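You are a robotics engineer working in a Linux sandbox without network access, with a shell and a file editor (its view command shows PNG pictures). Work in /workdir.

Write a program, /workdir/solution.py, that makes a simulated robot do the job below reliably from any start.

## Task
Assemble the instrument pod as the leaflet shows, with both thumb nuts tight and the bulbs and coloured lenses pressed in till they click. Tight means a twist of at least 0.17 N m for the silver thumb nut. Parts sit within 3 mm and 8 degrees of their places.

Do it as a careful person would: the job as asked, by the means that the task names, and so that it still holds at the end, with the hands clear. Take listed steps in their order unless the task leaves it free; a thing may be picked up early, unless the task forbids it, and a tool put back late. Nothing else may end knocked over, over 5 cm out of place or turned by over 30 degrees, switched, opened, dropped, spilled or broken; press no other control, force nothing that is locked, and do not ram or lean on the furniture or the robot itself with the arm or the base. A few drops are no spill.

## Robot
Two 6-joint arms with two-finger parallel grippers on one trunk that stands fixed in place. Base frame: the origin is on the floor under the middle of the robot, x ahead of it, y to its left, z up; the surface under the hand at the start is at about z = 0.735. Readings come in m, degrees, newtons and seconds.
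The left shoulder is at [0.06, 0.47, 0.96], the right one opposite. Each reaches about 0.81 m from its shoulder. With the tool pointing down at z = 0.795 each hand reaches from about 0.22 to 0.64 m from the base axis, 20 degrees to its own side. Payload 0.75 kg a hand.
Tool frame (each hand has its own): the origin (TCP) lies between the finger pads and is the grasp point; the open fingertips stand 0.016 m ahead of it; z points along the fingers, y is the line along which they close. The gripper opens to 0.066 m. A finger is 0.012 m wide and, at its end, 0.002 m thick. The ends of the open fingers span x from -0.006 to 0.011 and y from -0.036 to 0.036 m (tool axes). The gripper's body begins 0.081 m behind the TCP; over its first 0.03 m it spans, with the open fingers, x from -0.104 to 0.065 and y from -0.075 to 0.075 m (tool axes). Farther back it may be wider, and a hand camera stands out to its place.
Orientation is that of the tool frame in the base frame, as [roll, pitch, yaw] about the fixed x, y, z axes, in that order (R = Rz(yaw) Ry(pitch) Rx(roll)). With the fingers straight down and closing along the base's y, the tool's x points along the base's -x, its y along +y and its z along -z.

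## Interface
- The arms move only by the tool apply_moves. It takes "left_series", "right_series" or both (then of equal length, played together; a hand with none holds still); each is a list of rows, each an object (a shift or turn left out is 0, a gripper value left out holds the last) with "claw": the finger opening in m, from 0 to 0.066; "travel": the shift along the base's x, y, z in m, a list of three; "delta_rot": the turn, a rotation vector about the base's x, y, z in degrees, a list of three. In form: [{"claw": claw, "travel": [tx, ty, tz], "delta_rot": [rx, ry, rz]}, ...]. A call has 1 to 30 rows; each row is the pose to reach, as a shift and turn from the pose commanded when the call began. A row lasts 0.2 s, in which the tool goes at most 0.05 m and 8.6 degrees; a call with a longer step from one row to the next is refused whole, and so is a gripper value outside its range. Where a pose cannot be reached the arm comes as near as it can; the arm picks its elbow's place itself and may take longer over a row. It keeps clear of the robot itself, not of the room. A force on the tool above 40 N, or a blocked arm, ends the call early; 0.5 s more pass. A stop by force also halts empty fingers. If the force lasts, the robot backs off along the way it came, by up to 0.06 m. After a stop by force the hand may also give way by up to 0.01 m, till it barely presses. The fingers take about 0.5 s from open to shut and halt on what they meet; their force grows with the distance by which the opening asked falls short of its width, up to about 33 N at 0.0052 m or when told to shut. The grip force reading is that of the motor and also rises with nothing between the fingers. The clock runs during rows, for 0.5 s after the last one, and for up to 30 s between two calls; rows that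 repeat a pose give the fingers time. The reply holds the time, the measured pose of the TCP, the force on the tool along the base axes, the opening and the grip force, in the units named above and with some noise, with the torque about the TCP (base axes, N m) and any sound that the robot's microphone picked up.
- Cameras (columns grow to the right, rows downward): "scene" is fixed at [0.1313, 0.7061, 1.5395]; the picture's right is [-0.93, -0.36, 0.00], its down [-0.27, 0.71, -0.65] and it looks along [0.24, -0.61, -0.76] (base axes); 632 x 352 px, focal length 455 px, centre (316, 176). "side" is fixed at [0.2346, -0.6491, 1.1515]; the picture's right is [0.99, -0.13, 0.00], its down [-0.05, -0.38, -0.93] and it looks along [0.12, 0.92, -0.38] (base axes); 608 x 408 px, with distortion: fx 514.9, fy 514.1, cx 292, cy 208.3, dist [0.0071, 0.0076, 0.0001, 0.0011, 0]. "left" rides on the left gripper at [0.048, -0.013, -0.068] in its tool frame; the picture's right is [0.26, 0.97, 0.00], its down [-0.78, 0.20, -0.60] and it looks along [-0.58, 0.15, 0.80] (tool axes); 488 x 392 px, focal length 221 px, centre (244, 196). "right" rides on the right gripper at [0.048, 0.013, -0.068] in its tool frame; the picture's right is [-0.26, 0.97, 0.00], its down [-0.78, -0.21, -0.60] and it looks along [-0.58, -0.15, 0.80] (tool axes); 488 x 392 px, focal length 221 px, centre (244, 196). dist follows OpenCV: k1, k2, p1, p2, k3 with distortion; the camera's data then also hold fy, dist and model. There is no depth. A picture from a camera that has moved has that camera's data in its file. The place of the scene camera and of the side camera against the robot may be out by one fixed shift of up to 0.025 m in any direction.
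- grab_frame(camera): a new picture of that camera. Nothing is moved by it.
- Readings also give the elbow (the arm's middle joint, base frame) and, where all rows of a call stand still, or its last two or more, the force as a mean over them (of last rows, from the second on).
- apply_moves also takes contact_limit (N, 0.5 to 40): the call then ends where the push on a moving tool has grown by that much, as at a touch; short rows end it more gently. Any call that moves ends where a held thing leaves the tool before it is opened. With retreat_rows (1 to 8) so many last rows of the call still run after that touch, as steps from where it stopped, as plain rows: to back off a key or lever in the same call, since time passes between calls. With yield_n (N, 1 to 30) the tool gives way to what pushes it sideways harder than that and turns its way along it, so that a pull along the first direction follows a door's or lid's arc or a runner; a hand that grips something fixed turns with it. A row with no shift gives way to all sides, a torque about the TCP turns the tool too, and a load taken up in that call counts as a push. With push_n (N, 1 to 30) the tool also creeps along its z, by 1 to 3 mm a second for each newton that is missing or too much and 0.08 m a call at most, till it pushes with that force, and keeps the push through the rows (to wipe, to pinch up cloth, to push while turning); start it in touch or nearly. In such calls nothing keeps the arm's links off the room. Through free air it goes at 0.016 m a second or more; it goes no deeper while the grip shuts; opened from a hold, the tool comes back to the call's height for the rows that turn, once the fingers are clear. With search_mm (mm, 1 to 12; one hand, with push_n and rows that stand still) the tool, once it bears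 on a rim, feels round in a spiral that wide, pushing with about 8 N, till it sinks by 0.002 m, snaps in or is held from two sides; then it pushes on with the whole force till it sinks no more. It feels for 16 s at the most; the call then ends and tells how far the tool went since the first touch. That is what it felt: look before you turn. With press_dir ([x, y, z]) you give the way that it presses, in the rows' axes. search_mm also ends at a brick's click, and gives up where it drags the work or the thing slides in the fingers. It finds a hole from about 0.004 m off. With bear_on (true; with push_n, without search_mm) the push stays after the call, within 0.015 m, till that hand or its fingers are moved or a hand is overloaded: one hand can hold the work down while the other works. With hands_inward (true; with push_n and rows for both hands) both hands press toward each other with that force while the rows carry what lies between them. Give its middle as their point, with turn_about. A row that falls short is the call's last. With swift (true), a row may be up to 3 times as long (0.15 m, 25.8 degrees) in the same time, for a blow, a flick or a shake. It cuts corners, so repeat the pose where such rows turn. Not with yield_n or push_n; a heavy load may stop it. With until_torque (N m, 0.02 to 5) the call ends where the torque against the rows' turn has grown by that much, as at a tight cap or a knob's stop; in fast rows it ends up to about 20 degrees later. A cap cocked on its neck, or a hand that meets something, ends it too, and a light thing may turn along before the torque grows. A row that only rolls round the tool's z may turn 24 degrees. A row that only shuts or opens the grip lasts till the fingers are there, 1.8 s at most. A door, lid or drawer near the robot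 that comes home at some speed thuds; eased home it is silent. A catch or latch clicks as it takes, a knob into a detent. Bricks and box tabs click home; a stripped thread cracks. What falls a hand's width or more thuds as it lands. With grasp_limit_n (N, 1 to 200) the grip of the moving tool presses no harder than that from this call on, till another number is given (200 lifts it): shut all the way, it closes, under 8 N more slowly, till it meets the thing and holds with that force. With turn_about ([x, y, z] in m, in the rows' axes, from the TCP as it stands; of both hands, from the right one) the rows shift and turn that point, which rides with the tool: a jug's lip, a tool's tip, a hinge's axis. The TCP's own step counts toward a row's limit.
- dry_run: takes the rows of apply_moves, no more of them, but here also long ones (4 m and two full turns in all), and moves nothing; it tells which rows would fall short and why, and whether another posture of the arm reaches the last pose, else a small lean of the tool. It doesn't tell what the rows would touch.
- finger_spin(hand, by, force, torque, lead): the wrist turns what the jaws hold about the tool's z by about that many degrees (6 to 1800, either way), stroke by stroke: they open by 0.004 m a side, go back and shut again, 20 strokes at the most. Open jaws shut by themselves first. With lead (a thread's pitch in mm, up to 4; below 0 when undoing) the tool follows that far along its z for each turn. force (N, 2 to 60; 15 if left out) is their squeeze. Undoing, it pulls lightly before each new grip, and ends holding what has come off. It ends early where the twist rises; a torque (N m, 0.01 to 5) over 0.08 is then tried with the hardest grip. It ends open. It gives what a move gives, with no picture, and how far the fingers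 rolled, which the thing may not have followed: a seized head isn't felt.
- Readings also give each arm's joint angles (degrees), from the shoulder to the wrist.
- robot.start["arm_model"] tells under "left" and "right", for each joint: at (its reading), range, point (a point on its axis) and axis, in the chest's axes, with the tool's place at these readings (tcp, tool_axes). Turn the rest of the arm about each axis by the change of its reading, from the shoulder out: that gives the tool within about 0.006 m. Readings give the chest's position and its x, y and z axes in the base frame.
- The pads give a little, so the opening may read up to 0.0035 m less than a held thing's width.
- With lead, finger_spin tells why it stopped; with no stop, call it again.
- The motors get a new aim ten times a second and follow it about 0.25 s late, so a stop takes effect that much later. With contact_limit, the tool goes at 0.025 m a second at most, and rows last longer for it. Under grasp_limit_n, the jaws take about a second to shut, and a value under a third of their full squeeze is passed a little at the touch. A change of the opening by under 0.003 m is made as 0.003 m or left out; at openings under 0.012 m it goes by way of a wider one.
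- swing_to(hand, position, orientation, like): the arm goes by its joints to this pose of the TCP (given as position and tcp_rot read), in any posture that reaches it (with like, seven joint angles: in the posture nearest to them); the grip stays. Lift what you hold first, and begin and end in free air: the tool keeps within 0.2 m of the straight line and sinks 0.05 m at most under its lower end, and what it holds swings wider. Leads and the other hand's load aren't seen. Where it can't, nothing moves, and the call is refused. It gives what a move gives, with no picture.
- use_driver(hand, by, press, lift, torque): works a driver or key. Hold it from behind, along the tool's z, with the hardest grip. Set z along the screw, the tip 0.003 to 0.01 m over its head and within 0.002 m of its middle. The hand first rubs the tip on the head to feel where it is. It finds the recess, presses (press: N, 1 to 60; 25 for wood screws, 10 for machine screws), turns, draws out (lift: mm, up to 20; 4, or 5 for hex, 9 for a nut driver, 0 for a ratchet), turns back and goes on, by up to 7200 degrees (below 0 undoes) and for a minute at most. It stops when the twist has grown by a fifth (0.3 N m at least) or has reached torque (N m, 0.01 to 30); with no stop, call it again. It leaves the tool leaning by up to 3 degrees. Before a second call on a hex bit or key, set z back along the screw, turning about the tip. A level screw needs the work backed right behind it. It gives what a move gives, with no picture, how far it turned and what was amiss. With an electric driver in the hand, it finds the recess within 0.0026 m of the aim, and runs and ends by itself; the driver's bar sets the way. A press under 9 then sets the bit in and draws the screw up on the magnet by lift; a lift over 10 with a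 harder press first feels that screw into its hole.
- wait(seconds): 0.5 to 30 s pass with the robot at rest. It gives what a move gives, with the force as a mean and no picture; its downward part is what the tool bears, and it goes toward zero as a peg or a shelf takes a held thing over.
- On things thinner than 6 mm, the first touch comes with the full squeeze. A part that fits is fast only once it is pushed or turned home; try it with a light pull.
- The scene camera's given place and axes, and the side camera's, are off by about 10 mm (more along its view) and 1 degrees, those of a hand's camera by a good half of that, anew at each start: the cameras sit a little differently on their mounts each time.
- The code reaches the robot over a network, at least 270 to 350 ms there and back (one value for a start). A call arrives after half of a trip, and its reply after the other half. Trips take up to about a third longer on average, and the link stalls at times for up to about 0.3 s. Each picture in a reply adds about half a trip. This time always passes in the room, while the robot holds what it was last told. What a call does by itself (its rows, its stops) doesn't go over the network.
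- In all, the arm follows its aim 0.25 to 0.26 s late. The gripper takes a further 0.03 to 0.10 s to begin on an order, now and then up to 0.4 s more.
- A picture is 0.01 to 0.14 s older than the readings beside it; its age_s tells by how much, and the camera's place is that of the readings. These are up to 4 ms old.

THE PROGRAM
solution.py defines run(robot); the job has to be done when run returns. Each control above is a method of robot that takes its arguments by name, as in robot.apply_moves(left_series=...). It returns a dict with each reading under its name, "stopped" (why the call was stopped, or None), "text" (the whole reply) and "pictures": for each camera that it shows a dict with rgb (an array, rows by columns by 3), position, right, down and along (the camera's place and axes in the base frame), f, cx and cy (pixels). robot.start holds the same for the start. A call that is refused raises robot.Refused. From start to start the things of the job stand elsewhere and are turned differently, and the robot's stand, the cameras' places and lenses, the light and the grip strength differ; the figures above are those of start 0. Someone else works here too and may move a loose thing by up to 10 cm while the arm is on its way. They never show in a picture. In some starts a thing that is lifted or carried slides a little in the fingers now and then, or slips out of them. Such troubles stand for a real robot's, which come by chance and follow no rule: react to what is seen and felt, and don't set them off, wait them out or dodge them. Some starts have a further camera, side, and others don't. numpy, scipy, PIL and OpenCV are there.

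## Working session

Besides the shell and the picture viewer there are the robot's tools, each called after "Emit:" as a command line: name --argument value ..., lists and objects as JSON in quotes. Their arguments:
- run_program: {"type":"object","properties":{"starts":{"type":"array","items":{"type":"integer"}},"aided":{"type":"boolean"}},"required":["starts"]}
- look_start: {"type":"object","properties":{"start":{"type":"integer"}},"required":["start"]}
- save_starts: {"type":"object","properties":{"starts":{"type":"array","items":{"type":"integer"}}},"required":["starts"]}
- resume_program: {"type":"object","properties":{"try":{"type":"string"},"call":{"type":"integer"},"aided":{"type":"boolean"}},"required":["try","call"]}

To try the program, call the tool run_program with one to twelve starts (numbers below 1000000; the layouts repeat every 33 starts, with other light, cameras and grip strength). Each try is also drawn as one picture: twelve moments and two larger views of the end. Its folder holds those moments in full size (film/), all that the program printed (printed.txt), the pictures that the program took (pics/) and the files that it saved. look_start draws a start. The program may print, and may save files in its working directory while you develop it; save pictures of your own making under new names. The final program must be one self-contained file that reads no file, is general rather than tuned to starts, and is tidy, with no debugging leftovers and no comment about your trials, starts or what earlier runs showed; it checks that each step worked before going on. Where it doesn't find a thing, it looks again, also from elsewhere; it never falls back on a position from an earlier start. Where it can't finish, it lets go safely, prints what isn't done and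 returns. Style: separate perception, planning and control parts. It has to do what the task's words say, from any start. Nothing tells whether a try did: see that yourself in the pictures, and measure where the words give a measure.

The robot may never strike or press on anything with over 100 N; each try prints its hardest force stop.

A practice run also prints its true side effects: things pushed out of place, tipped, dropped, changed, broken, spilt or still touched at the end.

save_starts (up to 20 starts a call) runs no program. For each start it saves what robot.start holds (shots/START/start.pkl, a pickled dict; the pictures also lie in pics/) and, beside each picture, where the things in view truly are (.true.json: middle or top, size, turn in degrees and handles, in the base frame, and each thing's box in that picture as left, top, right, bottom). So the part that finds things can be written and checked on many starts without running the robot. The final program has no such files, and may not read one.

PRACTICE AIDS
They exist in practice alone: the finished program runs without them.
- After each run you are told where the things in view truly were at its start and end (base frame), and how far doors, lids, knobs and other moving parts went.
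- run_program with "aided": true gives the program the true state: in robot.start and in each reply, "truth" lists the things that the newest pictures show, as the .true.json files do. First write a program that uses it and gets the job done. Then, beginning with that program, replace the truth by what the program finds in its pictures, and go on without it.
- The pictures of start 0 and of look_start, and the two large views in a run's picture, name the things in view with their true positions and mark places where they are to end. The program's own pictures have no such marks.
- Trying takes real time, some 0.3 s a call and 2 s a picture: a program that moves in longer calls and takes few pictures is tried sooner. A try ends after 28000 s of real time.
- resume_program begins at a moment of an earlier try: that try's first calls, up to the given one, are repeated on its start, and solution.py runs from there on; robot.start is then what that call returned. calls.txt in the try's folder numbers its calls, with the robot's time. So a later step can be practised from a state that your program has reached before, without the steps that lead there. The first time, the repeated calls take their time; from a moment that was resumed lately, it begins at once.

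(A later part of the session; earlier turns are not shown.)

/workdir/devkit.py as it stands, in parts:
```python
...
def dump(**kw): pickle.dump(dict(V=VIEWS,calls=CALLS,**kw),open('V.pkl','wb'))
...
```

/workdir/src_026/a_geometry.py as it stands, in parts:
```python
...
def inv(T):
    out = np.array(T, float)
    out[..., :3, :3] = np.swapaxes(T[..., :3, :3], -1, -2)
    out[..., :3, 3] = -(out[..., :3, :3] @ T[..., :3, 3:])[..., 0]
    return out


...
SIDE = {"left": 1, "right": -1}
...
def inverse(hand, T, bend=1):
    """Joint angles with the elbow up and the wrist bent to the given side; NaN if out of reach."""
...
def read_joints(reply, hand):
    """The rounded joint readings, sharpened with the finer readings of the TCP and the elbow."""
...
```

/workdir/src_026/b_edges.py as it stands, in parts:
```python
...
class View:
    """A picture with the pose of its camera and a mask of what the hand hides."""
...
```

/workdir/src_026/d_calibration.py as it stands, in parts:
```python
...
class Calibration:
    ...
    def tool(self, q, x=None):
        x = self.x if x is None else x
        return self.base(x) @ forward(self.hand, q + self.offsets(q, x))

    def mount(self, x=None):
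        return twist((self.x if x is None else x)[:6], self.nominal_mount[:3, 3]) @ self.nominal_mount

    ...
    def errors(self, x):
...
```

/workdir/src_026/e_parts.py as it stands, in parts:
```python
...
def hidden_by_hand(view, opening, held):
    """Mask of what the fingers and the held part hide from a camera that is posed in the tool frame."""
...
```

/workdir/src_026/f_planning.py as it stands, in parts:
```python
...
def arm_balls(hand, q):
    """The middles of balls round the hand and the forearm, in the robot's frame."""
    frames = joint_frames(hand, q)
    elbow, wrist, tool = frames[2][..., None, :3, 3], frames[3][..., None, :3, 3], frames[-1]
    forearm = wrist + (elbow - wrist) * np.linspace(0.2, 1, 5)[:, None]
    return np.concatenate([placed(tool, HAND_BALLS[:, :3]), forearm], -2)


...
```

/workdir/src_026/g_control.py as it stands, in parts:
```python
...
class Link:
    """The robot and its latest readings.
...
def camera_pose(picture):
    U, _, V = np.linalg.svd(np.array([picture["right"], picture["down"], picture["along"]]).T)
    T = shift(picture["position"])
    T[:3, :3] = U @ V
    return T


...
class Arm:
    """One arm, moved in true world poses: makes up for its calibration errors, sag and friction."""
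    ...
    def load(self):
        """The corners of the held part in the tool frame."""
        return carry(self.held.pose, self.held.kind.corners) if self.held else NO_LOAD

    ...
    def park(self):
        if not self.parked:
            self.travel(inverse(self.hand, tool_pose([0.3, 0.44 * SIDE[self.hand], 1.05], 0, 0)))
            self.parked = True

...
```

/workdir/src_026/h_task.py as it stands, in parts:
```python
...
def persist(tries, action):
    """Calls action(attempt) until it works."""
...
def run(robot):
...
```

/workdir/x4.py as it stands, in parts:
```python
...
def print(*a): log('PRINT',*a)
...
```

View /workdir/v/a.png

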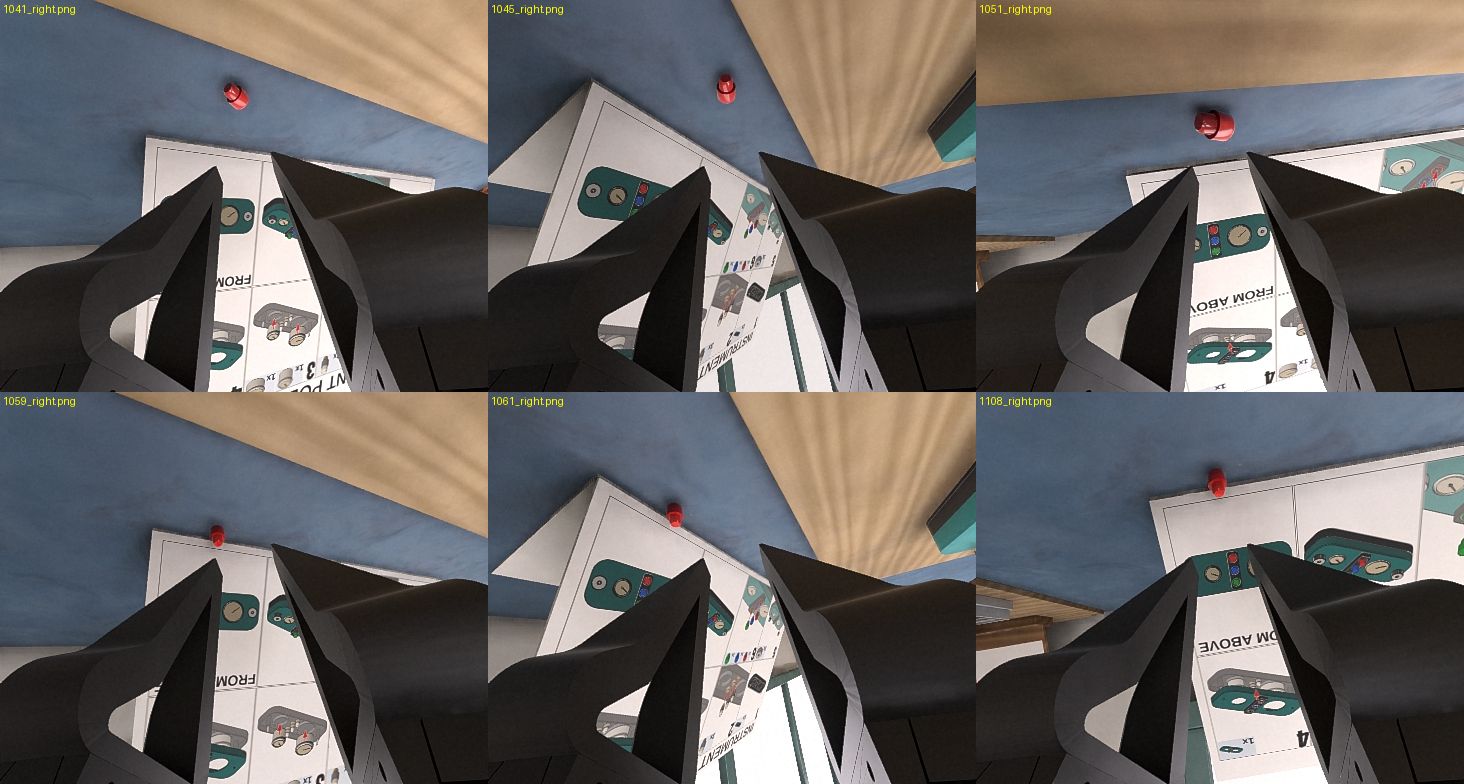

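View /workdir/v/b.png

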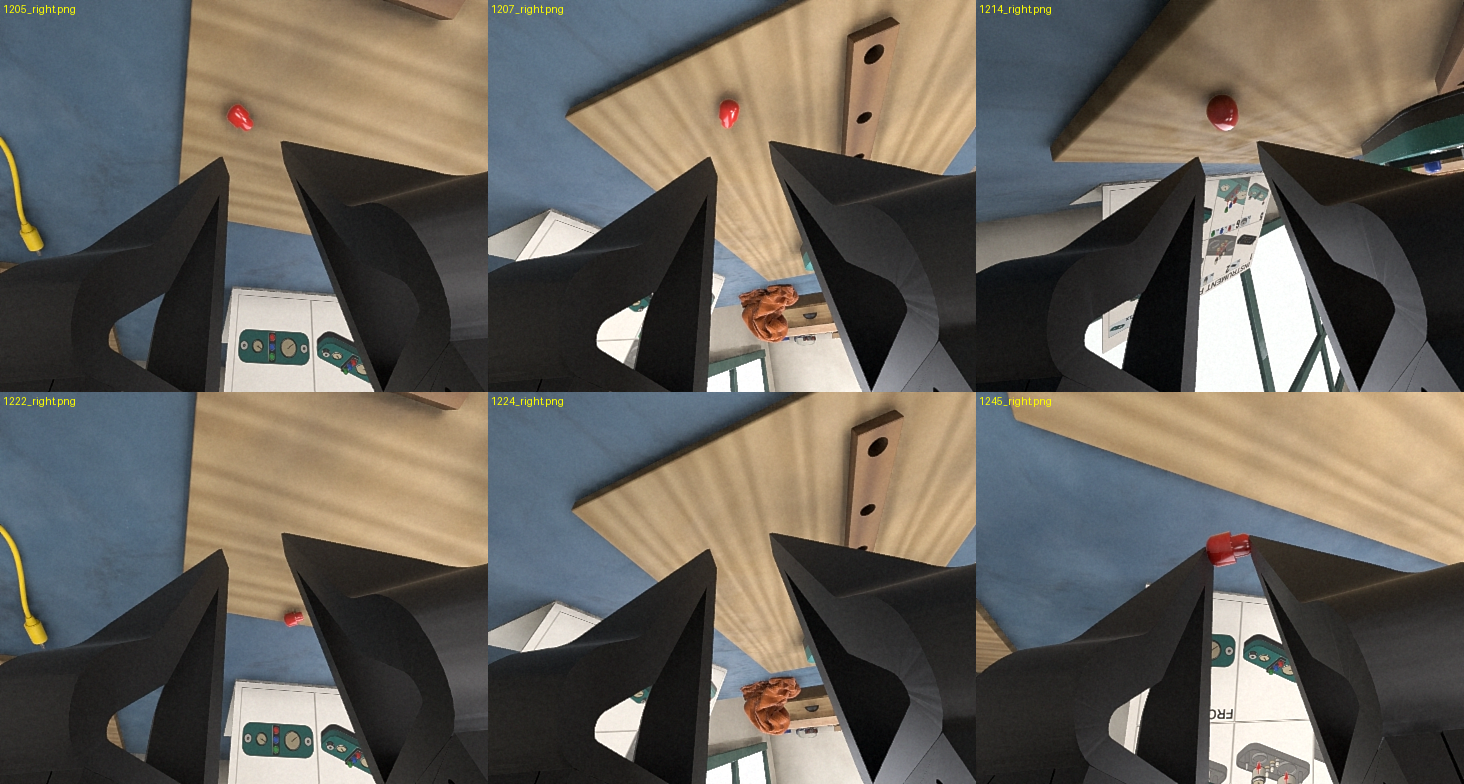

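```bash
cd /workdir; cat m5.py pool.py m21.py; cat x4.py; cat src/a_geometry.py | sed -n 1,198p | grep -n "FINGER\|def \|^[A-Z_]* =" 
```

```text
from dv import *
import time,truth,sys
t0=time.time()
def scene_of(s,flip=0):
    th=truth.things(s)
    b=[t for t in th if 'board' in t['name']][0];W=inv(level([*b['centre'][:2],.745],(b['yaw']+90)*DEG)@shift([-.02,0,0]))
    cals=[]
    for h in SIDE:
        c=Calibration(h,np.eye(4),W);cals.append(c)
    sc=Scene()
    for t in th:
        n=t['name'];K=BULB if 'bulb' in n else NUT if 'nut' in n else FASCIA if 'fascia' in n else GAUGES[0] if 'speed' in n else GAUGES[1] if 'fuel' in n else LENSES[n.split()[0]] if 'lens' in n else None
        if not K: continue
        yaw=t['yaw']*DEG+yaw_of(W)+(90*DEG if K.keyed else 180*DEG if 'lens' in n else 0)+flip*np.pi*(not K.keyed and 80<t['tilt']<100)
        sc.parts.append(Part(K,level(carry(W,t['centre']),yaw)@turn(1,t['tilt']*DEG*(not K.keyed))@shift(-K.middle)))
    for p in sc.parts:
        if not p.kind.keyed: p.pose=settled(p.kind,p.pose[None],sc.floor_for(p))[0]
    return sc,cals
def seats(): return [(s.kind,s.pose) for s in SEATS]
def tl(T): return np.arccos(np.clip(-T[2,2],-1,1))/DEG*np.sign(-T[2,0]+1e-6)
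if __name__=='__main__':
  for s in map(int,sys.argv[1:]):
    sc,cals=scene_of(s%100,s//100);out=[];t0=time.time()
    for K,seat in seats():
        p=[p for p in sc.parts if p.kind is K and p.seat is None][0];o=K.name[:4]+':';worst=0
        for leg in range(4):
            try: tr=plan_transfer(cals,p,seat,obstacles_for(sc,p),([],[]),(0,0))
            except Failed: o+='FAIL%s'%(p.middle/MM).round();worst=99;break
            A=tr.start@tr.grip.approach;r=np.arcsin(abs(A[2,1]))/DEG
            o+='LR'[tr.hand]+'%.0f%s/%.0f%s(%.1f)'%(tl(A),'r%.0f'%r if r>7 else '',tl(tr.goal@tr.grip.tool),'*%.1f'%tr.grip.taking if tr.grip.taking else '',tr.cost);p.pose=tr.goal if tr.final or tr.goal[2,2]>-.1 else level(tr.goal[:3,3]*(1,1,0),np.arctan2(tr.goal[1,2],tr.goal[0,2]))@K.lying;worst=max(worst,tr.cost+5*(tr.grip.taking>0 or r>7))
            if tr.final: break
        p.seat=seat;p.pose=seat
        if worst>4.5: out.append(o)
    print(s,'%.0fs'%(time.time()-t0),*out,flush=True)
from m5 import *
import os
def board_W(th):
    b=[t for t in th if 'board' in t['name']][0];return inv(level([*b['centre'][:2],.745],(b['yaw']+90)*DEG)@shift([-.02,0,0]))
if not os.path.exists('POOL.pkl'):
    P=[]
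    for f in sorted(glob.glob('runs/02[13]_start*/V.pkl')):
        s=int(f.split('start')[1].split('/')[0]);D=pickle.load(open(f,'rb'));W=board_W(truth.things(s%33))
        P.append((s,[(x,inv(W)@rb,nm,sf) for x,rb,nm,wb,aim,parked,sf in D['CK'][0]['arms']],W));del D
    pickle.dump(P,open('POOL.pkl','wb'))
POOL=pickle.load(open('POOL.pkl','rb'))
def cals_for(layout,k):
    W=board_W(truth.things(layout));s,arms,W0=POOL[k%len(POOL)];out=[]
    for h,(x,rb,nm,sf) in zip(SIDE,arms):
        c=Calibration(h,nm,W0@rb);c.x=x.copy();E=inv(W0)@c.base();c.x[15:]=0;c.rough_base=W@E;c.stand_front=sf;out.append(c)
    return out
if __name__=='__main__':
    for k,(s,arms,W0) in enumerate(POOL):
        cs=cals_for(s%33,k)
        print(s,*[((carry(inv(W0),c.shoulder())-shoulder(c.hand))/MM).round() for c in cs],*[(c.x[6:11]/DEG).round(1) for c in cs],[round(c.stand_front,3) for c in cs])
from pool import *
def free(sc,p,pose):
    skin=carry(pose,p.kind.skin if p else POD_SKIN)[::3]
    others=np.vstack([FIXED_OBSTACLES[FIXED_OBSTACLES[:,2]>1*MM],*([carry(sc.pod,POD_SKIN)] if p else []),*(carry(q.pose,q.kind.skin) for q in sc.parts if q is not p)])
    if cKDTree(others[:,:2]).query(skin[:,:2])[0].min()<.008: return False
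    if p is None or p.kind is FASCIA: return box_distance(skin,*BOARD).max()<0
    return np.ptp(floor_height(skin))<MM and -.16<pose[0,3]<.2 and abs(pose[1,3])<.36
def move(sc,rng,which):
    for _ in range(400):
        p=None if which=='pod' else [q for q in sc.parts if q.kind is FASCIA][0] if which=='fascia' else sc.parts[rng.integers(len(sc.parts))]
        a=rng.uniform(0,2*np.pi);d=rng.uniform(.03,.1)*np.array([np.cos(a),np.sin(a),0]);old=sc.pod if p is None else p.pose
        pose=shift(old[:3,3]+d)@turn(2,rng.uniform(-15,15)*DEG)@shift(-old[:3,3])@old
        if free(sc,p,pose):
            if p is None: sc.pod=pose
            else: p.pose=settled(p.kind,pose[None],sc.floor_for(p))[0]
            return '%s%s'%(p.kind.name if p else 'pod',(d[:2]/MM).round())
    return 'none'
def sample(i,which):
    rng=np.random.default_rng(i);s=i%33;sc,_=scene_of(s,rng.integers(2));cals=cals_for(s,rng.integers(24));out=[];t0=time.time()
    what=move(sc,rng,which) if which!='none' else ''
    for K,seat in seats():
        sc.pod=sc.pod@level([*rng.normal(0,1.2*MM,2),0],rng.normal(0,.4*DEG))
        for q in sc.fitted(): q.pose=sc.pod@q.seat
        p=[p for p in sc.parts if p.kind is K and p.seat is None][0];o=K.name[:4]+':';worst=0
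        for leg in range(5):
            try: tr=plan_transfer(cals,p,sc.pod@seat,obstacles_for(sc,p),([],[]),(0,0))
            except Failed: o+='FAIL%s'%(p.middle/MM).round();worst=99;break
            o+='LR'[tr.hand]+'(%.0f)'%tr.cost;p.pose=tr.goal if tr.final or tr.goal[2,2]>-.1 else level(tr.goal[:3,3]*(1,1,0),np.arctan2(tr.goal[1,2],tr.goal[0,2]))@K.lying;worst=max(worst,tr.cost)
            if tr.final: break
        else: worst=99;o+='LOOP'
        p.seat=seat;p.pose=sc.pod@seat
        if K is NUT:
            home=np.r_[seat[:2,3],COVER*MM]
            try: plan_teamwork(cals,sc.pod,carry(sc.pod,home),obstacles_for(sc,p))
            except Failed: o+='TEAMFAIL';worst=99
            p.seat=shift(home);sc.pod=sc.pod@level([*rng.normal(0,2*MM,2),0],rng.normal(-3*DEG,2.5*DEG))
        if worst>9: out.append(o)
    print(i,s,what,'%.0fs'%(time.time()-t0),*out,flush=True)
if __name__=='__main__':
    for i in range(int(sys.argv[2]),int(sys.argv[3])): sample(i,sys.argv[1])
def wrap_(owner,name,before=None,after=None):
    f=getattr(owner,name) if not isinstance(owner,dict) else owner[name]
    def g(*a,**k):
        if before: before(*a,**k)
        try: r=f(*a,**k)
        except Failed as e:
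            if name in('plan','inspect','enter','fit','tighten'): log('  FAILED in',name,e)
            raise
        if after: after(r,*a,**k)
        return r
    if isinstance(owner,dict): owner[name]=g
    else: setattr(owner,name,g)
G=globals();ST={}
def fmt(x,n=1): return '['+' '.join('%.*f'%(n,v) for v in np.ravel(x))+']'
def tell(name):
    spy=ST['spy']
    if not any('board' in t['name'] for t in spy.things.values()) or not spy.find('pod back'): return
    pod=spy.find('pod back')[0];W=inv(level([*pod[0][:2],0],pod[1]+90*DEG))
    log('  truth',*['%s %s t%s y%.0f;'%(t['name'].split()[-1],fmt(carry(W,p)/MM,0),t['tilt'],wrap(y+yaw_of(W)+90*DEG)/DEG) for p,y,t in spy.find(name.split()[-1] if 'lens' not in name and 'gauge' not in name else name.split()[0],True) if np.linalg.norm(carry(W,p)[:2]*[2,1])<.14 and kind_of(t['name'])],'pod',fmt(pod[0][:2]/MM,0),'%.0f'%(pod[1]/DEG+90))
def tilts(tr,K): return '%.0f/%.0f'%tuple(np.arccos(np.clip(-T[2,2],-1,1))/DEG*np.sign(-T[2,0]+1e-6) for T in(tr.start@tr.grip.approach,tr.goal@tr.grip.tool))+(' MAKESHIFT %.1f w%.0f skew%.0f'%(tr.grip.taking,tr.grip.width/MM,np.linalg.norm(gap(tr.grip.tool,tr.grip.approach)[3:])/DEG) if tr.grip.taking else '')+' roll%.0f'%(np.arcsin((tr.start@tr.grip.approach)[2,1])/DEG)
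wrap_(G,'calibrate',after=lambda r,arm,s:(log('calibrated',arm.hand,len(r),fmt(np.linalg.norm(arm.calibration.errors(arm.calibration.x),axis=1),0),'stand %.0f'%(arm.calibration.stand_front/MM)),ST.setdefault('survey',[]).extend(pack(v,h=arm.hand) for v in r)))
wrap_(Scene,'take_stock',after=lambda r,s,*a:log('stock',*['%s%s t%.0f'%(p.kind.name[:5],fmt(p.middle/MM,0),np.arccos(np.clip(p.pose[2,2],-1,1))/DEG) for p in s.loose()]))
_fs=fit_shape
def fit_shape(views,edges_for,pose,*a):
    f=_fs(views,edges_for,pose,*a);ST['fit']=(f,edges_for,pose,views);return f
def pod_seen(r,s,views,*a):
    f,ef,p,_=ST['fit'];mark(ef(views[-1],f.pose,2).points);log('  pod %.2f/%d'%(f.share,f.good),fmt(gap(p,f.pose)/U6))
wrap_(Scene,'fit_pod',after=pod_seen)
def dials_seen(r,s,view):
    f,ef,p,_=ST['fit'];log('  dials',r,'%.2f/%d'%(f.share,f.good),fmt(gap(p,f.pose)/U6))
wrap_(Scene,'dials_in_place',after=dials_seen)
_refine=refine
def refine(views,kind,pose,steady):
    s=_refine(views,kind,pose,steady);ST.setdefault('ref',[]).append(s)
    if sys._getframe(1).f_code.co_name=='sits': mark(kind.edges(views[-1],s.pose,2).points);log('  sits score %.2f'%s.score,fmt(untwist(s.pose@inv(pose),carry(pose,kind.middle))/U6))
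    return s
_kf=Kind.fit
def kf(kind,views,pose,*a):
    f=_kf(kind,views,pose,*a);by=sys._getframe(1).f_code.co_name
    if by in('pick','tighten') and len(views)==1: mark(kind.edges(views[-1],f.pose,2).points);log('  %s share %.2f'%(by,f.share),fmt(untwist(f.pose@inv(pose),carry(pose,kind.middle))/U6))
    return f
Kind.fit=kf
wrap_(Assembly,'sits',after=lambda r,job,v,part:(log('  sits',r),tell(part.kind.name)))
def inspected(r,b,arm,part):
    for k,v in enumerate(r): mark(part.kind.edges(v,part.pose,2).points,k-len(r))
    log('  inspect',part.kind.name,arm.hand,fmt(part.middle/MM,0),*['%.2f/t%.0f%s'%(s.score,np.arccos(np.clip(s.pose[2,2],-1,1))/DEG,'' if s.steady else 'u') for s in sorted(ST['ref'],key=lambda s:-s.score)[:5]],'views',len(r))
wrap_(Bench,'inspect',before=lambda *a:ST.update(ref=[]),after=inspected)
def held_seen(f,view,mount,held,grasped,opening):
    w=View(view.rgb,view.focal,view.centre,mount);mark(carry(view.pose@inv(mount),held.kind.edges(w,f.pose,2,finger_solids(opening)).points))
    log('  held %.2f/%d'%(f.share,f.good),fmt(untwist(f.pose@inv(held.pose),held.middle)/U6),'open %.1f'%(opening/MM))
wrap_(G,'see_held',after=held_seen)
wrap_(Bench,'pick',before=lambda b,p,tr,v:log('PICK',p.kind.name,b.arms[tr.hand].hand,'final' if tr.final else 'relay',tilts(tr,p.kind),'cost %.1f open %.0f/%.0f'%(tr.cost,tr.opening/MM,tr.release/MM)))
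wrap_(Bench,'plan');wrap_(Assembly,'enter');wrap_(Assembly,'fit',before=lambda b,s:log('SEAT',s.kind.name,s.place))
wrap_(Arm,'settle',after=lambda r,arm,goal,*a,**k:log('  settle',fmt(gap(goal,arm.pose)/U6)))
wrap_(Arm,'push',after=lambda r,arm,pose,a,b:log('  push %.0f'%b,fmt(gap(pose,arm.pose)/U6),fmt(arm.link.reply[arm.hand+'_ft_force'],0)))
wrap_(Assembly,'descend',after=lambda r,b,arm,*a:(log('  height %.1f'%r),arm.look(),tell(arm.held.kind.name)))
wrap_(Bench,'lose',before=lambda b,p:log('LOSE',p.kind.name,fmt(p.middle/MM,0)))
wrap_(G,'plan_teamwork',after=lambda t,*a:log('TEAM',t.hand,t.lean,t.half,fmt(carry(t.brace,FINGERTIPS)/MM,0)));wrap_(Assembly,'tighten');wrap_(Assembly,'thumb',before=lambda *a:log('THUMB'))
def print(*a): log('PRINT',*a)
#X6
KINDS={k.name:k for k in STOCK}
def checkpoint(job,n):
    return dict(n=n,call=len(CALLS),reply={k:v for k,v in job.link.reply.items() if k!='pictures'},arms=[(a.calibration.x,a.calibration.rough_base,a.calibration.nominal_mount,a.white_balance,a.aim,a.parked,a.calibration.stand_front) for a in job.arms],pod=job.scene.pod,parts=[(p.kind.name,p.pose,p.steady,p.seat) for p in job.scene.parts])
def restore(spy,ck):
    job=Assembly.__new__(Assembly);job.link=Link(spy);job.link.reply=ck['reply'];job.scene=Scene();job.scene.pod=job.scene.pod_as_seen=ck['pod'];job.arms=[];job.misses=[[],[]]
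    job.scene.parts=[Part(KINDS[n],*r) for n,*r in ck['parts']];CALLS.extend([('',{},{})]*ck['call'])
    for h,(x,rb,nm,wb,aim,parked,sf) in zip(SIDE,ck['arms']):
        a=Arm.__new__(Arm);a.link,a.hand,a.calibration,a.white_balance,a.held,a.parked=job.link,h,Calibration(h,nm,rb),wb,None,parked;job.link.aims[h]=aim;a.calibration.stand_front=sf;a.calibration.x=x;a.grasp=None;job.arms.append(a)
    return job
def run(robot):
    spy=ST['spy']=Spy(robot);CK=[]
    if RESUME: ck=[c for c in pickle.load(open('/workdir/runs/%s/V.pkl'%RESUME[0],'rb'))['CK'] if c['n']==RESUME[1]][0];job=restore(spy,ck)
    else: job=Assembly(spy)
    def save(): dump(CK=CK,survey=ST.get('survey'),things=[(t['name'],p,y,t) for p,y,t in spy.find('')] if spy.things and not RESUME else [],cal=[(a.calibration.x,a.calibration.rough_base,a.calibration.nominal_mount) for a in job.arms],scene=(job.scene.pod,[(p.kind.name,p.pose,p.steady,p.seat) for p in job.scene.parts]))
    try:
        if not RESUME: job.survey()
        for n,seat in enumerate(SEATS):
            if n in SKIPS.get(START,SKIP) or (RESUME and n<ck['n']): continue
            CK.append(checkpoint(job,n));log('CK',n);job.misses=[[],[]];ST['n']=n
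            try:
                part=persist(TRIES,lambda _: job.fit(seat))
                if seat.kind is NUT: job.tighten(part)
                save()
            except Failed as e:
                log('GAVE UP',n,e)
                if n==5: break
            except Exception:
                log('EXC',traceback.format_exc()[-900:]);job.withdraw()
                if n==5: break
        for arm in job.arms: arm.park()
    except Exception: log(traceback.format_exc()[-900:])
    log('END cpu %.0f wall %.0f mem %d'%(time.process_time(),time.time()-T0,__import__('resource').getrusage(0).ru_maxrss/1e3),'fitted',len(job.scene.fitted()));save()
T0=time.time();STRIP=();THUMB=();import os;START=int(os.getcwd().split('start')[-1]);RESUME=None;SKIP=();SKIPS={};TRIES=4
20:MM = 1e-3
21:DEG = np.pi / 180
37:def turn(axis, angle):
48:def shift(p):
55:def twist(x, centre=(0, 0, 0)):
63:def untwist(T, centre=(0, 0, 0)):
68:def gap(A, B):
73:def blend(A, B, t):
77:def inv(T):
84:def carry(T, points):
88:def placed(poses, points):
93:def unit(v):
97:def wrap(angle):
101:def yaw_of(T):
105:def level(p, yaw):
109:def tool_pose(p, yaw, tilt):
118:SIDE = {"left": 1, "right": -1}
119:UPPER_ARM = np.array([0.05955, 0, 0.3])
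120:FOREARM = 0.3
121:WRIST_TO_TCP = 0.1997
122:JOINT_AXES = (2, 1, 1, 2, 1, 2)
123:JOINT_LIMITS = np.array([[-175, 175], [-104, 70], [2, 178], [-175, 175], [-105, 126], [-175, 175]]) * DEG
124:READ_INDEX = [0, 1, 3, 4, 5, 6]
125:READ_SIGN = {"left": np.array([-1, 1, 1, -1, 1, -1]), "right": np.ones(6)}
126:MAX_OPENING = 0.066
129:def shoulder(hand):
133:def joint_frames(hand, q):
143:def forward(hand, q):
147:def jacobian(hand, q, point=None):
156:def inverse(hand, T, bend=1):
173:def weight_levers(hand, q):
177:    def lever(j, k):
184:def read_pose(reply, hand):
190:def read_joints(reply, hand):
```

Emit:
save_starts --starts '[162,164,143]'

```text
shots/162: start.pkl, pics/000_scene.true.json, pics/000_right.true.json, pics/000_left.true.json, pics/000_side.true.json
shots/164: start.pkl, pics/000_scene.true.json, pics/000_right.true.json, pics/000_left.true.json, pics/000_side.true.json
shots/143: start.pkl, pics/000_scene.true.json, pics/000_right.true.json, pics/000_left.true.json, pics/000_side.true.json
```

```bash
cd /workdir; cat dv.py truth.py; sed -n 110,198p src/a_geometry.py; cat src/d_calibration.py; grep -n "FINGER_HULL" -A8 src/c_shapes.py | head -40; cat runs/026_start162/pics/1051_right.json
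```

```text
from core import *
import pickle,glob
from PIL import Image
np.set_printoptions(precision=2,suppress=True,linewidth=190)
U6=np.repeat([MM,DEG],3)
class Lazy(dict):
    def __missing__(e,k):
        if k!='v': raise KeyError(k)
        rgb=cv2.imdecode(e['rgb'],1).astype(np.float32)/.8 if e['rgb'].ndim<3 else e['rgb'].astype(np.float32)
        h=e['hidden'];h=np.unpackbits(h).reshape(rgb.shape[:2])>0 if h is not None and h.ndim==1 else h
        e['v']=View(rgb,221.3,np.array([243.5,195.5]),e['pose'],h);return e['v']
def load(run):
    D=pickle.load(open(f'/workdir/runs/{run}/V.pkl','rb'));D['V']=[Lazy(e,run=run) for e in D['V']];return D
def crop(v,p,r,size=240,marks=(),text=''):
    "crop of radius r (m) round the point p"
    u=v.project(p);k=size/2/(r*v.focal/np.linalg.norm(v.eye-p));M=np.array([[k,0,size/2-k*u[0]],[0,k,size/2-k*u[1]]])
    o=cv2.warpAffine(np.clip(v.rgb,0,255).astype(np.uint8),M,(size,size),flags=cv2.INTER_CUBIC)
    for pts,col in marks:
        for w in v.project(pts).reshape(-1,2): cv2.circle(o,tuple(np.round(np.clip(M@np.r_[w,1],-999,9999)).astype(int)),1 if k>3.5 else 0,col,-1)
    if text: cv2.putText(o,text,(3,14),0,.45,(255,255,0))
    return o
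def sheet(tiles,cols,out='/workdir/v/a.png'):
    tiles=list(tiles);tiles+=[tiles[0]*0]*(-len(tiles)%cols)
    Image.fromarray(np.vstack([np.hstack(tiles[i:i+cols]) for i in range(0,len(tiles),cols)])).save(out)
def overlay(v,P,sc=1,col=(255,0,255)):
    o=cv2.resize(np.clip(v.rgb,0,255).astype(np.uint8),None,fx=sc,fy=sc,interpolation=cv2.INTER_CUBIC if sc>1 else cv2.INTER_AREA)
    for u in v.project(P[View.sees(View(v.rgb,v.focal,v.centre,v.pose),P)]): 
        u=np.round((u+.5)*sc-.5).astype(int);o[u[1],u[0]]=col;o[u[1],min(u[0]+1,o.shape[1]-1)]=col
    return o
import json,glob,pickle
def things(s):
    out={}
    for c in ['scene','side','left','right']:
        try: t=json.load(open(f'/workdir/shots/{s}/pics/000_{c}.true.json'))['things']
        except FileNotFoundError: continue
        for o in t: out[(o['name'],tuple(o['centre']))]=o
    return list(out.values())
def start(s): return pickle.load(open(f'/workdir/shots/{s}/start.pkl','rb'))
    """Fingers down at p; a positive tilt leans them toward the heading yaw, camera underneath."""
    return shift(p) @ turn(2, yaw) @ turn(1, np.pi - np.asarray(tilt))


# ======================================================================================
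# Arm model
# ======================================================================================

SIDE = {"left": 1, "right": -1}
UPPER_ARM = np.array([0.05955, 0, 0.3])
FOREARM = 0.3
WRIST_TO_TCP = 0.1997
JOINT_AXES = (2, 1, 1, 2, 1, 2)
JOINT_LIMITS = np.array([[-175, 175], [-104, 70], [2, 178], [-175, 175], [-105, 126], [-175, 175]]) * DEG
READ_INDEX = [0, 1, 3, 4, 5, 6]
READ_SIGN = {"left": np.array([-1, 1, 1, -1, 1, -1]), "right": np.ones(6)}
MAX_OPENING = 0.066


def shoulder(hand):
    return np.array([0.06, 0.47 * SIDE[hand], 0.96])


def joint_frames(hand, q):
    """The frames of the six joints and of the tool."""
    links = (shoulder(hand), 0 * Z, UPPER_ARM, FOREARM * Z, 0 * Z, 0 * Z)
    T, frames = np.eye(4), []
    for j in range(6):
        T = T @ shift(links[j]) @ turn(JOINT_AXES[j], q[..., j])
        frames.append(T)
    return frames + [T @ shift(WRIST_TO_TCP * Z)]


def forward(hand, q):
    return joint_frames(hand, q)[-1]


def jacobian(hand, q, point=None):
    """Motion of a point on the tool (the TCP by default) and turn of the tool for each joint."""
    frames = joint_frames(hand, q)
    point = frames[-1][:3, 3] if point is None else point
    axes = np.array([F[:3, a] for F, a in zip(frames, JOINT_AXES)])
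    origins = np.array([F[:3, 3] for F in frames[:6]])
    return np.hstack([np.cross(axes, point - origins), axes]).T


def inverse(hand, T, bend=1):
    """Joint angles with the elbow up and the wrist bent to the given side; NaN if out of reach."""
    w = T[..., :3, 3] - WRIST_TO_TCP * T[..., :3, 2] - shoulder(hand)
    upper, crank = np.linalg.norm(UPPER_ARM), np.arctan2(UPPER_ARM[0], UPPER_ARM[2])
    c = ((w ** 2).sum(-1) - upper ** 2 - FOREARM ** 2) / (2 * upper * FOREARM)
    elbow = np.arccos(np.where(abs(c) <= 1, c, np.nan))
    q0 = np.arctan2(w[..., 1], w[..., 0])
    q1 = (np.arctan2(np.hypot(w[..., 0], w[..., 1]), w[..., 2])
          - np.arctan2(FOREARM * np.sin(elbow), upper + FOREARM * c) - crank)
    q2 = elbow + crank
    M = inv(turn(2, q0) @ turn(1, q1 + q2)) @ T
    q3 = np.arctan2(bend * M[..., 1, 2], bend * M[..., 0, 2])
    q4 = bend * np.arccos(np.clip(M[..., 2, 2], -1, 1))
    q5 = np.arctan2(bend * M[..., 2, 1], -bend * M[..., 2, 0])
    return np.stack([q0, q1, q2, q3, q4, q5], -1)


def weight_levers(hand, q):
    """Levers (m) of the arm's weight about the joints: at the elbow, the wrist and the TCP."""
    frames = joint_frames(hand, q)

    def lever(j, k):
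        arm = frames[k][..., :3, 3] - frames[j][..., :3, 3]
        return -(np.cross(arm, Z) * frames[j][..., :3, JOINT_AXES[j]]).sum(-1)

    return np.stack([lever(1, 2), lever(1, 3), lever(2, 3), lever(3, 6), lever(4, 6)], -1)


def read_pose(reply, hand):
    T = shift(reply[hand + "_position"])
    T[:3, :3] = Rotation.from_euler("xyz", reply[hand + "_tcp_rot"], degrees=True).as_matrix()
    return T


def read_joints(reply, hand):
    """The rounded joint readings, sharpened with the finer readings of the TCP and the elbow."""
    q = np.array(reply[hand + "_joint angles"])[READ_INDEX] * READ_SIGN[hand] * DEG
    frames = joint_frames(hand, q)
    elbow = frames[2][:3, 3]
    A = np.vstack([jacobian(hand, q), jacobian(hand, q, elbow)[:3] * [1, 1, 0, 0, 0, 0], np.eye(6)])
    b = np.r_[gap(frames[-1], read_pose(reply, hand)), reply[hand + "_elbow"] - elbow, np.zeros(6)]
    noise = np.repeat([5e-5, 6e-4, 7e-5, 6e-4], [3, 3, 3, 6])
    return q + np.linalg.lstsq(A / noise[:, None], b / noise, rcond=None)[0]


# ======================================================================================
# Perception: top views, fitting a shape to pictures, and calibration of the arms
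# ======================================================================================

@dataclass
class Grid:
    """A top view of the world: rows run along x and columns along y."""
    x: tuple
    y: tuple
    step: float

    def points(self, z):
        x, y = np.meshgrid(np.arange(*self.x, self.step), np.arange(*self.y, self.step), indexing="ij")
        return np.stack([x, y, np.full_like(x, z)], -1)

    def place(self, row, column):
        return np.array([self.x[0] + row * self.step, self.y[0] + column * self.step])


def top_view(view, grid, z):
    """The picture laid on the plane at height z, and how sharply it shows each cell (0 if not at all)."""
    points = grid.points(z)
    ray = view.eye - points
    distance = np.linalg.norm(ray, axis=-1)
    sharpness = view.sees(points) * np.maximum(ray[..., 2] / distance - 0.4, 0) / distance ** 2
    return view.colours(np.clip(view.project(points), -1, 2000)), sharpness


def mosaic(views, grid, z, feature):
    """A feature of the colours, averaged over the pictures on the plane at height z."""
    total = weight = 0
    for view in views:
        rgb, sharpness = top_view(view, grid, z)
        total, weight = total + feature(rgb) * sharpness[..., None], weight + sharpness
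    return (total / (weight[..., None] + 1e-6)).astype(np.float32)


def box_distance(points, x, y, half_x, half_y, corner=0):
    """Signed distance (mm) of points (m) from a level rectangle with round corners (mm)."""
    d = abs(points[..., :2] / MM - (x, y)) - (half_x - corner, half_y - corner)
    return np.linalg.norm(np.maximum(d, 0), axis=-1) + np.minimum(d.max(-1), 0) - corner


def floor_height(points):
    return np.where(box_distance(points, *BOARD) < 0, 0, TABLE_Z)


def best_placement(image, grid, pattern, radius, yaws):
    """The level pose at which a pattern (a function of points in its own frame) matches a top view best."""
    n = int(radius / grid.step)
    span = (-n * grid.step, (n + 0.5) * grid.step)
    local = Grid(span, span, grid.step).points(0)
    padded = cv2.copyMakeBorder(image, n, n, n, n, cv2.BORDER_CONSTANT)
    best = (-np.inf, None)
    for yaw in yaws:
        template = pattern(carry(turn(2, -yaw), local)).astype(np.float32)
        score = cv2.matchTemplate(padded, template, cv2.TM_CCORR) / abs(template).sum()
        cell = np.unravel_index(score.argmax(), score.shape)
        if score[cell] > best[0]:
            best = (score[cell], level([*grid.place(*cell), 0], yaw))
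    return best


def ramp(value, low, high):
    return np.clip((value - low) / (high - low), 0, 1)


def warmth(rgb):
    return (rgb[..., 0] - rgb[..., 2]) / (rgb[..., 0] + rgb[..., 2] + 20)


def find_board(views):
    """Rough pose of the wooden board, with the dark pod on it, on the blue table; None if it isn't there."""
    wood = np.median(np.concatenate([v.rgb[~v.hidden & (warmth(v.rgb) > 0.1)] for v in views]) @ LIGHT)

    def feature(rgb):
        dark = ramp(rgb @ LIGHT / wood, 0.6, 0.45)
        return np.stack([(2 * ramp(warmth(rgb), 0, -0.1) - 1) * (1 - dark), dark], -1)

    def pattern(p):
        d = box_distance(p, *BOARD)
        bare = (d < 0) & (box_distance(p, 58, 0, 105, 115) > 0)
        return np.stack([(d > 0) * (d < 40) - 1.0 * bare, 1.5 * (box_distance(p, *POD_OUTLINE) < 0) - bare], -1)

    grid = Grid((-0.3, 0.4), (-0.6, 0.6), 0.004)
    score, pose = best_placement(mosaic(views, grid, 0, feature), grid, pattern, 0.38, np.arange(-16, 17, 2) * DEG)
    return pose if score > 0.15 else None


def wood_colour(views):
    grid = Grid((-0.11, 0.15), (-0.29, 0.29), 0.006)
    bare = box_distance(grid.points(0), 58, 0, 115, 125) > 0
    tops = [top_view(view, grid, 0) for view in views]
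    return np.median(np.concatenate([rgb[(seen > 0) & bare & (warmth(rgb) > 0.1)] for rgb, seen in tops]), 0)


def spread(metres, radians):
    """Information matrix of a pose that is known to within these lengths and angles."""
    return np.diag(np.r_[np.broadcast_to(metres, 3), np.broadcast_to(radians, 3)] ** -2.0)


def fit_shape(views, edges_for, pose, prior, reaches, middle=(0, 0, 0)):
    """Moves a shape until its edges lie on those in the pictures; edges_for(view, pose, reach) gives them.

    The cameras' poses are each a little off, so the matches are counted for each picture by itself.
    """
    start = pose
    for reach in reaches:
        found = [match_edges(v, edges_for(v, pose, reach), reach) for v in views]
        centre = carry(pose, middle)
        step, information = robust_step(
            np.vstack([m.rows(centre) for m in found]), np.concatenate([m.offset for m in found]),
            np.concatenate([m.weight for m in found]), reach / 4, prior, untwist(start @ inv(pose), centre))
        pose = twist(step, centre) @ pose
    if len(views) == 1:
        return Fit(pose, information, found[0].good(), found[0].expected)
    singles = [fit_shape([v], edges_for, pose, spread(0.7 * MM, 0.1 * DEG), (3, 2, 2), middle) for v in views]
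    return Fit(pose, information, sum(f.good for f in singles), sum(f.expected for f in singles))


@dataclass
class Fit:
    pose: np.ndarray
    information: np.ndarray
    good: int
    expected: int

    @property
    def share(self):
        return self.good / max(self.expected, 1)


def from_above(view, edges):
    """Leaves out what is seen at a grazing angle, where edges crowd and hide each other."""
    return edges.only(unit(view.eye - edges.points)[:, 2] > 0.42)


def rigid(edges):
    return lambda view, pose, reach: from_above(view, edges.moved(pose))


def fit_camera(view, pod, doubt, reaches):
    """The camera's pose from the edges of the board and of the pod, whose own pose is corrected and returned too."""
    start, view = view.pose, View(**vars(view))
    hold = np.zeros((9, 9))
    hold[:6, :6] = spread(20 * MM, 4 * DEG)
    for reach in reaches:
        fixed, loose = (match_edges(view, from_above(view, e), reach) for e in (BOARD_EDGES, POD_EDGES.moved(pod)))
        A = np.block([[-fixed.rows(view.eye), np.zeros((len(fixed.index), 3))],
                      [-loose.rows(view.eye), loose.rows(pod[:3, 3])[:, [0, 1, 5]]]])
        hold[6:, 6:] = np.diag((np.array([1, 1, 0.5 * DEG / MM]) * (doubt if reach > 3 else 10 * MM)) ** -2.0)
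        step, information = robust_step(A, np.r_[fixed.offset, loose.offset], np.r_[fixed.weight, loose.weight],
                                        reach / 4, hold, np.r_[gap(view.pose, start), 0, 0, 0])
        view.pose = twist(step[:6], view.eye) @ view.pose
        pod = twist(np.r_[step[6:8], 0, 0, 0, step[8]], pod[:3, 3]) @ pod
    slide = information[:6, 6:]
    own = information[:6, :6] - slide @ np.linalg.solve(information[6:, 6:] + hold[6:, 6:], slide.T)
    return Fit(view.pose, own, fixed.good() + loose.good(), fixed.expected + loose.expected), pod


def find_stand(view, base):
    """How far ahead in an arm's frame the robot's stand ends, by the first clear edge in a picture from above it."""
    grid = Grid((STAND_FRONT - 0.02, STAND_FRONT + 0.021), (-0.3, 0.3), 2 * MM)
    points = carry(base, grid.points(STAND_TOP))
    change = np.linalg.norm(np.diff(view.colours(view.project(points)), axis=0), axis=-1)
    strength = (np.minimum(change, 25) * view.sees(points)[1:]).sum(1)
    strength -= strength.min()
    return grid.place(np.argmax(strength > 0.6 * strength.max()) + 1, 0)[0]


USUAL_BASE = shift([-0.39, -0.03, -0.745])
STAND_FRONT, STAND_TOP = 0.178, 0.833


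class Calibration:
    """Where one hand and its camera truly are, given the joint readings.

    The unknowns are the camera's seat on the hand (6), offsets of the joints after the first (5), the give
    of four joints under the arm's weight, and the turn (1) and shift (3) of the arm's base.
    """
    UNCERTAINTY = np.r_[[7 * MM] * 3, np.array([1, 1, 1, 1, 1, 3, 3, 3, 1.5, 1.5, 1.5, 1.5, 4]) * DEG, [25 * MM] * 3]
    SCATTER = np.linalg.inv(spread(0.3 * MM, 0.06 * DEG))

    def __init__(self, hand, mount, rough_base):
        self.hand, self.nominal_mount, self.rough_base = hand, mount, rough_base
        self.x = np.zeros(len(self.UNCERTAINTY))
        self.sightings = []
        self.stand_front = STAND_FRONT

    def offsets(self, q, x):
        give = weight_levers(self.hand, q)[..., 1:] * x[11:15]
        return np.r_[0, x[6:11]] + give @ np.eye(4, 6, 1)

    def base(self, x=None):
        x = self.x if x is None else x
        return level(x[16:], x[15]) @ self.rough_base

    def tool(self, q, x=None):
        x = self.x if x is None else x
        return self.base(x) @ forward(self.hand, q + self.offsets(q, x))

    def mount(self, x=None):
        return twist((self.x if x is None else x)[:6], self.nominal_mount[:3, 3]) @ self.nominal_mount

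    def joints(self, T, bend):
        """The joint readings at which the tool truly has the pose T."""
        q = inverse(self.hand, inv(self.base()) @ T, bend)
        return q - self.offsets(q - np.r_[0, self.x[6:11]], self.x)

    def wrist_bend(self, q):
        return q[..., 4] + self.x[9]

    def shoulder(self):
        return carry(self.base(), shoulder(self.hand))

    def past_stand(self, eyes, points):
        """By how much the lines of sight down to some points clear the edge of the robot's stand."""
        eyes, points = carry(inv(self.base()), eyes), carry(inv(self.base()), points)
        share = np.clip((eyes[..., 2] - STAND_TOP) / np.maximum(eyes[..., 2] - points[..., 2], 1e-6), 0, None)
        return eyes[..., 0] + share * (points - eyes)[..., 0] - self.stand_front

    def add(self, q, fit):
        """Takes in a fitted camera pose: in the world at the joint readings q, or on the hand if q is None."""
        information = fit.information @ np.linalg.inv(np.eye(6) + self.SCATTER @ fit.information)
        values, vectors = np.linalg.eigh((information + information.T) / 2)
        self.sightings.append((q, fit.pose, np.sqrt(np.maximum(values, 0))[:, None] * vectors.T))
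        for _ in range(3):
            errors = self.errors(self.x)
            weight = 1 / np.sqrt(1 + (errors ** 2).sum(1, keepdims=True) / max(25, np.median((errors ** 2).sum(1))))
            steps = np.diag(self.UNCERTAINTY * 1e-4)
            J = np.stack([((self.errors(self.x + s) - errors) * weight).ravel() * 1e4 for s in steps], 1)
            self.x = self.x - self.UNCERTAINTY * np.linalg.solve(
                J.T @ J + np.eye(len(self.x)), J.T @ (errors * weight).ravel() + self.x / self.UNCERTAINTY)

    def errors(self, x):
        in_world = np.array([q is not None for q, _, _ in self.sightings])
        tools = np.tile(np.eye(4), (len(in_world), 1, 1))
        if in_world.any():
            tools[in_world] = self.tool(np.array([q for q, _, _ in self.sightings if q is not None]), x)
        cameras, seen = tools @ self.mount(x), np.array([pose for _, pose, _ in self.sightings])
        turns = Rotation.from_matrix((cameras @ inv(seen))[:, :3, :3]).as_rotvec()
        gaps = np.hstack([cameras[:, :3, 3] - seen[:, :3, 3], turns])
        return np.einsum("nij,nj->ni", np.array([w for _, _, w in self.sightings]), gaps)


def fit_mount(view, opening):
    """The camera's pose on the hand, from a view (posed in the tool frame) of the open fingertips."""
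    edges = finger_edges(opening)
    guesses = itertools.product((0, -7 * MM, 7 * MM), (0, -7 * MM, 7 * MM), (0, -9 * MM, 9 * MM))
    fits = []
    for guess in guesses:
        fits.append(fit_shape([view], lambda _, pose, __: edges.moved(pose), shift(guess), spread(10 * MM, DEG),
                              (20, 14, 10, 7, 5, 3, 2, 2)))
        if fits[-1].share > 0.9:
            break
    fit = max(fits, key=lambda f: f.share)
    pose = inv(fit.pose) @ view.pose
    lever = np.eye(6)
    lever[:3, 3:] = np.cross(np.eye(3), pose[:3, 3])
    return Fit(pose, lever.T @ fit.information @ lever, fit.good, fit.expected)
29:FINGER_HULL = np.array([(x, y, z) for z, y, xs in (
30-    (16, 0, (-1.3, 8.4)), (16, 1.8, (-1.3, 8.4)), (-24, 3.9, (-15.5, 22.7)), (-24, 19.2, (-10, 17)),
31-    (-48, 6, (-25, 32)), (-48, 29, (-16, 22)), (-68, 8, (-13, 20)), (-68, 32, (-13, 20))) for x in xs])
32-
33-
34-def box_corners(x, y, z):
35-    return np.array(list(itertools.product(x, y, z))) * MM
36-
37-
--
92:    return [(FINGER_HULL * MM + opening / 2 * Y) * (1, side, 1) for side in (1, -1)]
93-
94-
95-def silhouette(view, solids, grow=0):
96-    """Mask of convex solids, each given by its corners."""
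97-    mask = np.zeros(view.rgb.shape[:2], np.uint8)
98-    for corners in solids:
99-        uv = np.clip(view.project(corners), -2e4, 2e4)
100-        cv2.fillConvexPoly(mask, cv2.convexHull(np.round(uv).astype(np.int32)), 1)
{"position": [0.5317, -0.0659, 0.79], "right": [-0.1343, 0.9806, 0.143], "down": [0.2106, -0.1129, 0.971], "along": [0.9684, 0.1605, -0.1913], "f": 221.3, "cx": 244.0, "cy": 196.0, "age_s": 0.036}
```

```bash
cd /workdir; cat > rp.py <<'EOF'
# offline replay of a clean run's pictures: calibration + views
from m5 import *
import json,os
class Rep:
    def __init__(s,run):
        s.run=run;s.start=int(run.split('start')[1]);s.dir=f'runs/{run}/pics'
        s.pics=sorted((int(f.split('_')[0]),f.split('_')[1][:-4]) for f in os.listdir(s.dir) if f.endswith('.png') and not f.startswith('000'))
        f=f'runs/{run}/cal.pkl'
        if os.path.exists(f): s.cals,s.wb=pickle.load(open(f,'rb'))
        else: s.calibrate();pickle.dump((s.cals,s.wb),open(f,'wb'))
    def pic(s,n):
        h=dict(s.pics)[n];j=json.load(open(f'{s.dir}/{n:03d}_{h}.json'));j['rgb']=np.array(Image.open(f'{s.dir}/{n:03d}_{h}.png').convert('RGB'));return h,j
    def calibrate(s):
        st=truth.start(s.start);rep=s;todo=list(s.pics)
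        class R:
            start=dict(st);Refused=KeyError
        link=Link(R);s.cals={};s.wb={}
        class A(Arm):
            Q=None
            @property
            def q(a): return a.Q if a.Q is not None else read_joints(link.reply,a.hand)
            def swing(a,*stops): a.Q=stops[-1];a.parked=False
            def other_arm(a): o=[b for b in arms if b is not a][0];return arm_balls(o.hand,o.q)
            def look(a):
                if a.fresh is None:
                    n,h=todo.pop(0);assert h==a.hand,(n,h);a.fresh=j=rep.pic(n)[1]
                    T=camera_pose(j)@inv(a.calibration.nominal_mount);a.Q=min((inverse(h,T,b) for b in(1,-1)),key=lambda q:abs(q-a.q).max())
                j,a.fresh=a.fresh,None
                R.grab_frame=lambda camera:{'pictures':{camera:j}}
                return Arm.look(a)
        arms=[A(link,h) for h in SIDE]
        for a in arms:
            a.fresh=None
            for o in arms:
                if o is not a: o.park()
            persist(4,lambda k:calibrate(a,(0,20,-20,35)[k]));s.cals[a.hand]=a.calibration;s.wb[a.hand]=a.white_balance
            print(a.hand,np.linalg.norm(a.calibration.errors(a.calibration.x),axis=1),'next',todo[0])
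    def view(s,n,opening=.03,bend=None):
        h,j=s.pic(n);c=s.cals[h];T=camera_pose(j)@inv(c.nominal_mount)
        qs=[inverse(h,T,b) for b in (1,-1)];q=min(qs,key=lambda q:abs(q[3])) if bend is None else qs[bend<0]
        v=View((j['rgb']*s.wb[h]).astype(np.float32),j['f'],np.array([j['cx'],j['cy']])-.5,c.mount());v.hidden=hidden_by_hand(v,opening,None);v.pose=c.tool(q)@c.mount();v.q=q;v.tool=c.tool(q)
        return v
if __name__=='__main__': Rep(sys.argv[1])
EOF
export OMP_NUM_THREADS=1; (python3 rp.py 026_start162 &  python3 rp.py 026_start164; wait) 2>&1 | tail -20
```

```text
left [4.07 1.08 1.84 0.99 0.63 1.63 1.78 1.88 1.51 1.03 1.48 1.25 1.43 1.43] next (41, 'right')
right [0.5  3.43 1.38 0.82 1.61 2.96 2.55 4.11 3.57 1.9  1.41 3.14 2.13 4.35] next (78, 'left')
left [1.77 2.97 1.96 1.16 2.44 2.29 2.92 3.69 3.4  1.7  1.81 2.6  1.72 2.72] next (39, 'right')
right [0.98 2.21 1.33 0.63 1.42 1.85 3.01 2.94 3.51 1.95 1.79 2.66 2.   2.85] next (76, 'left')
```

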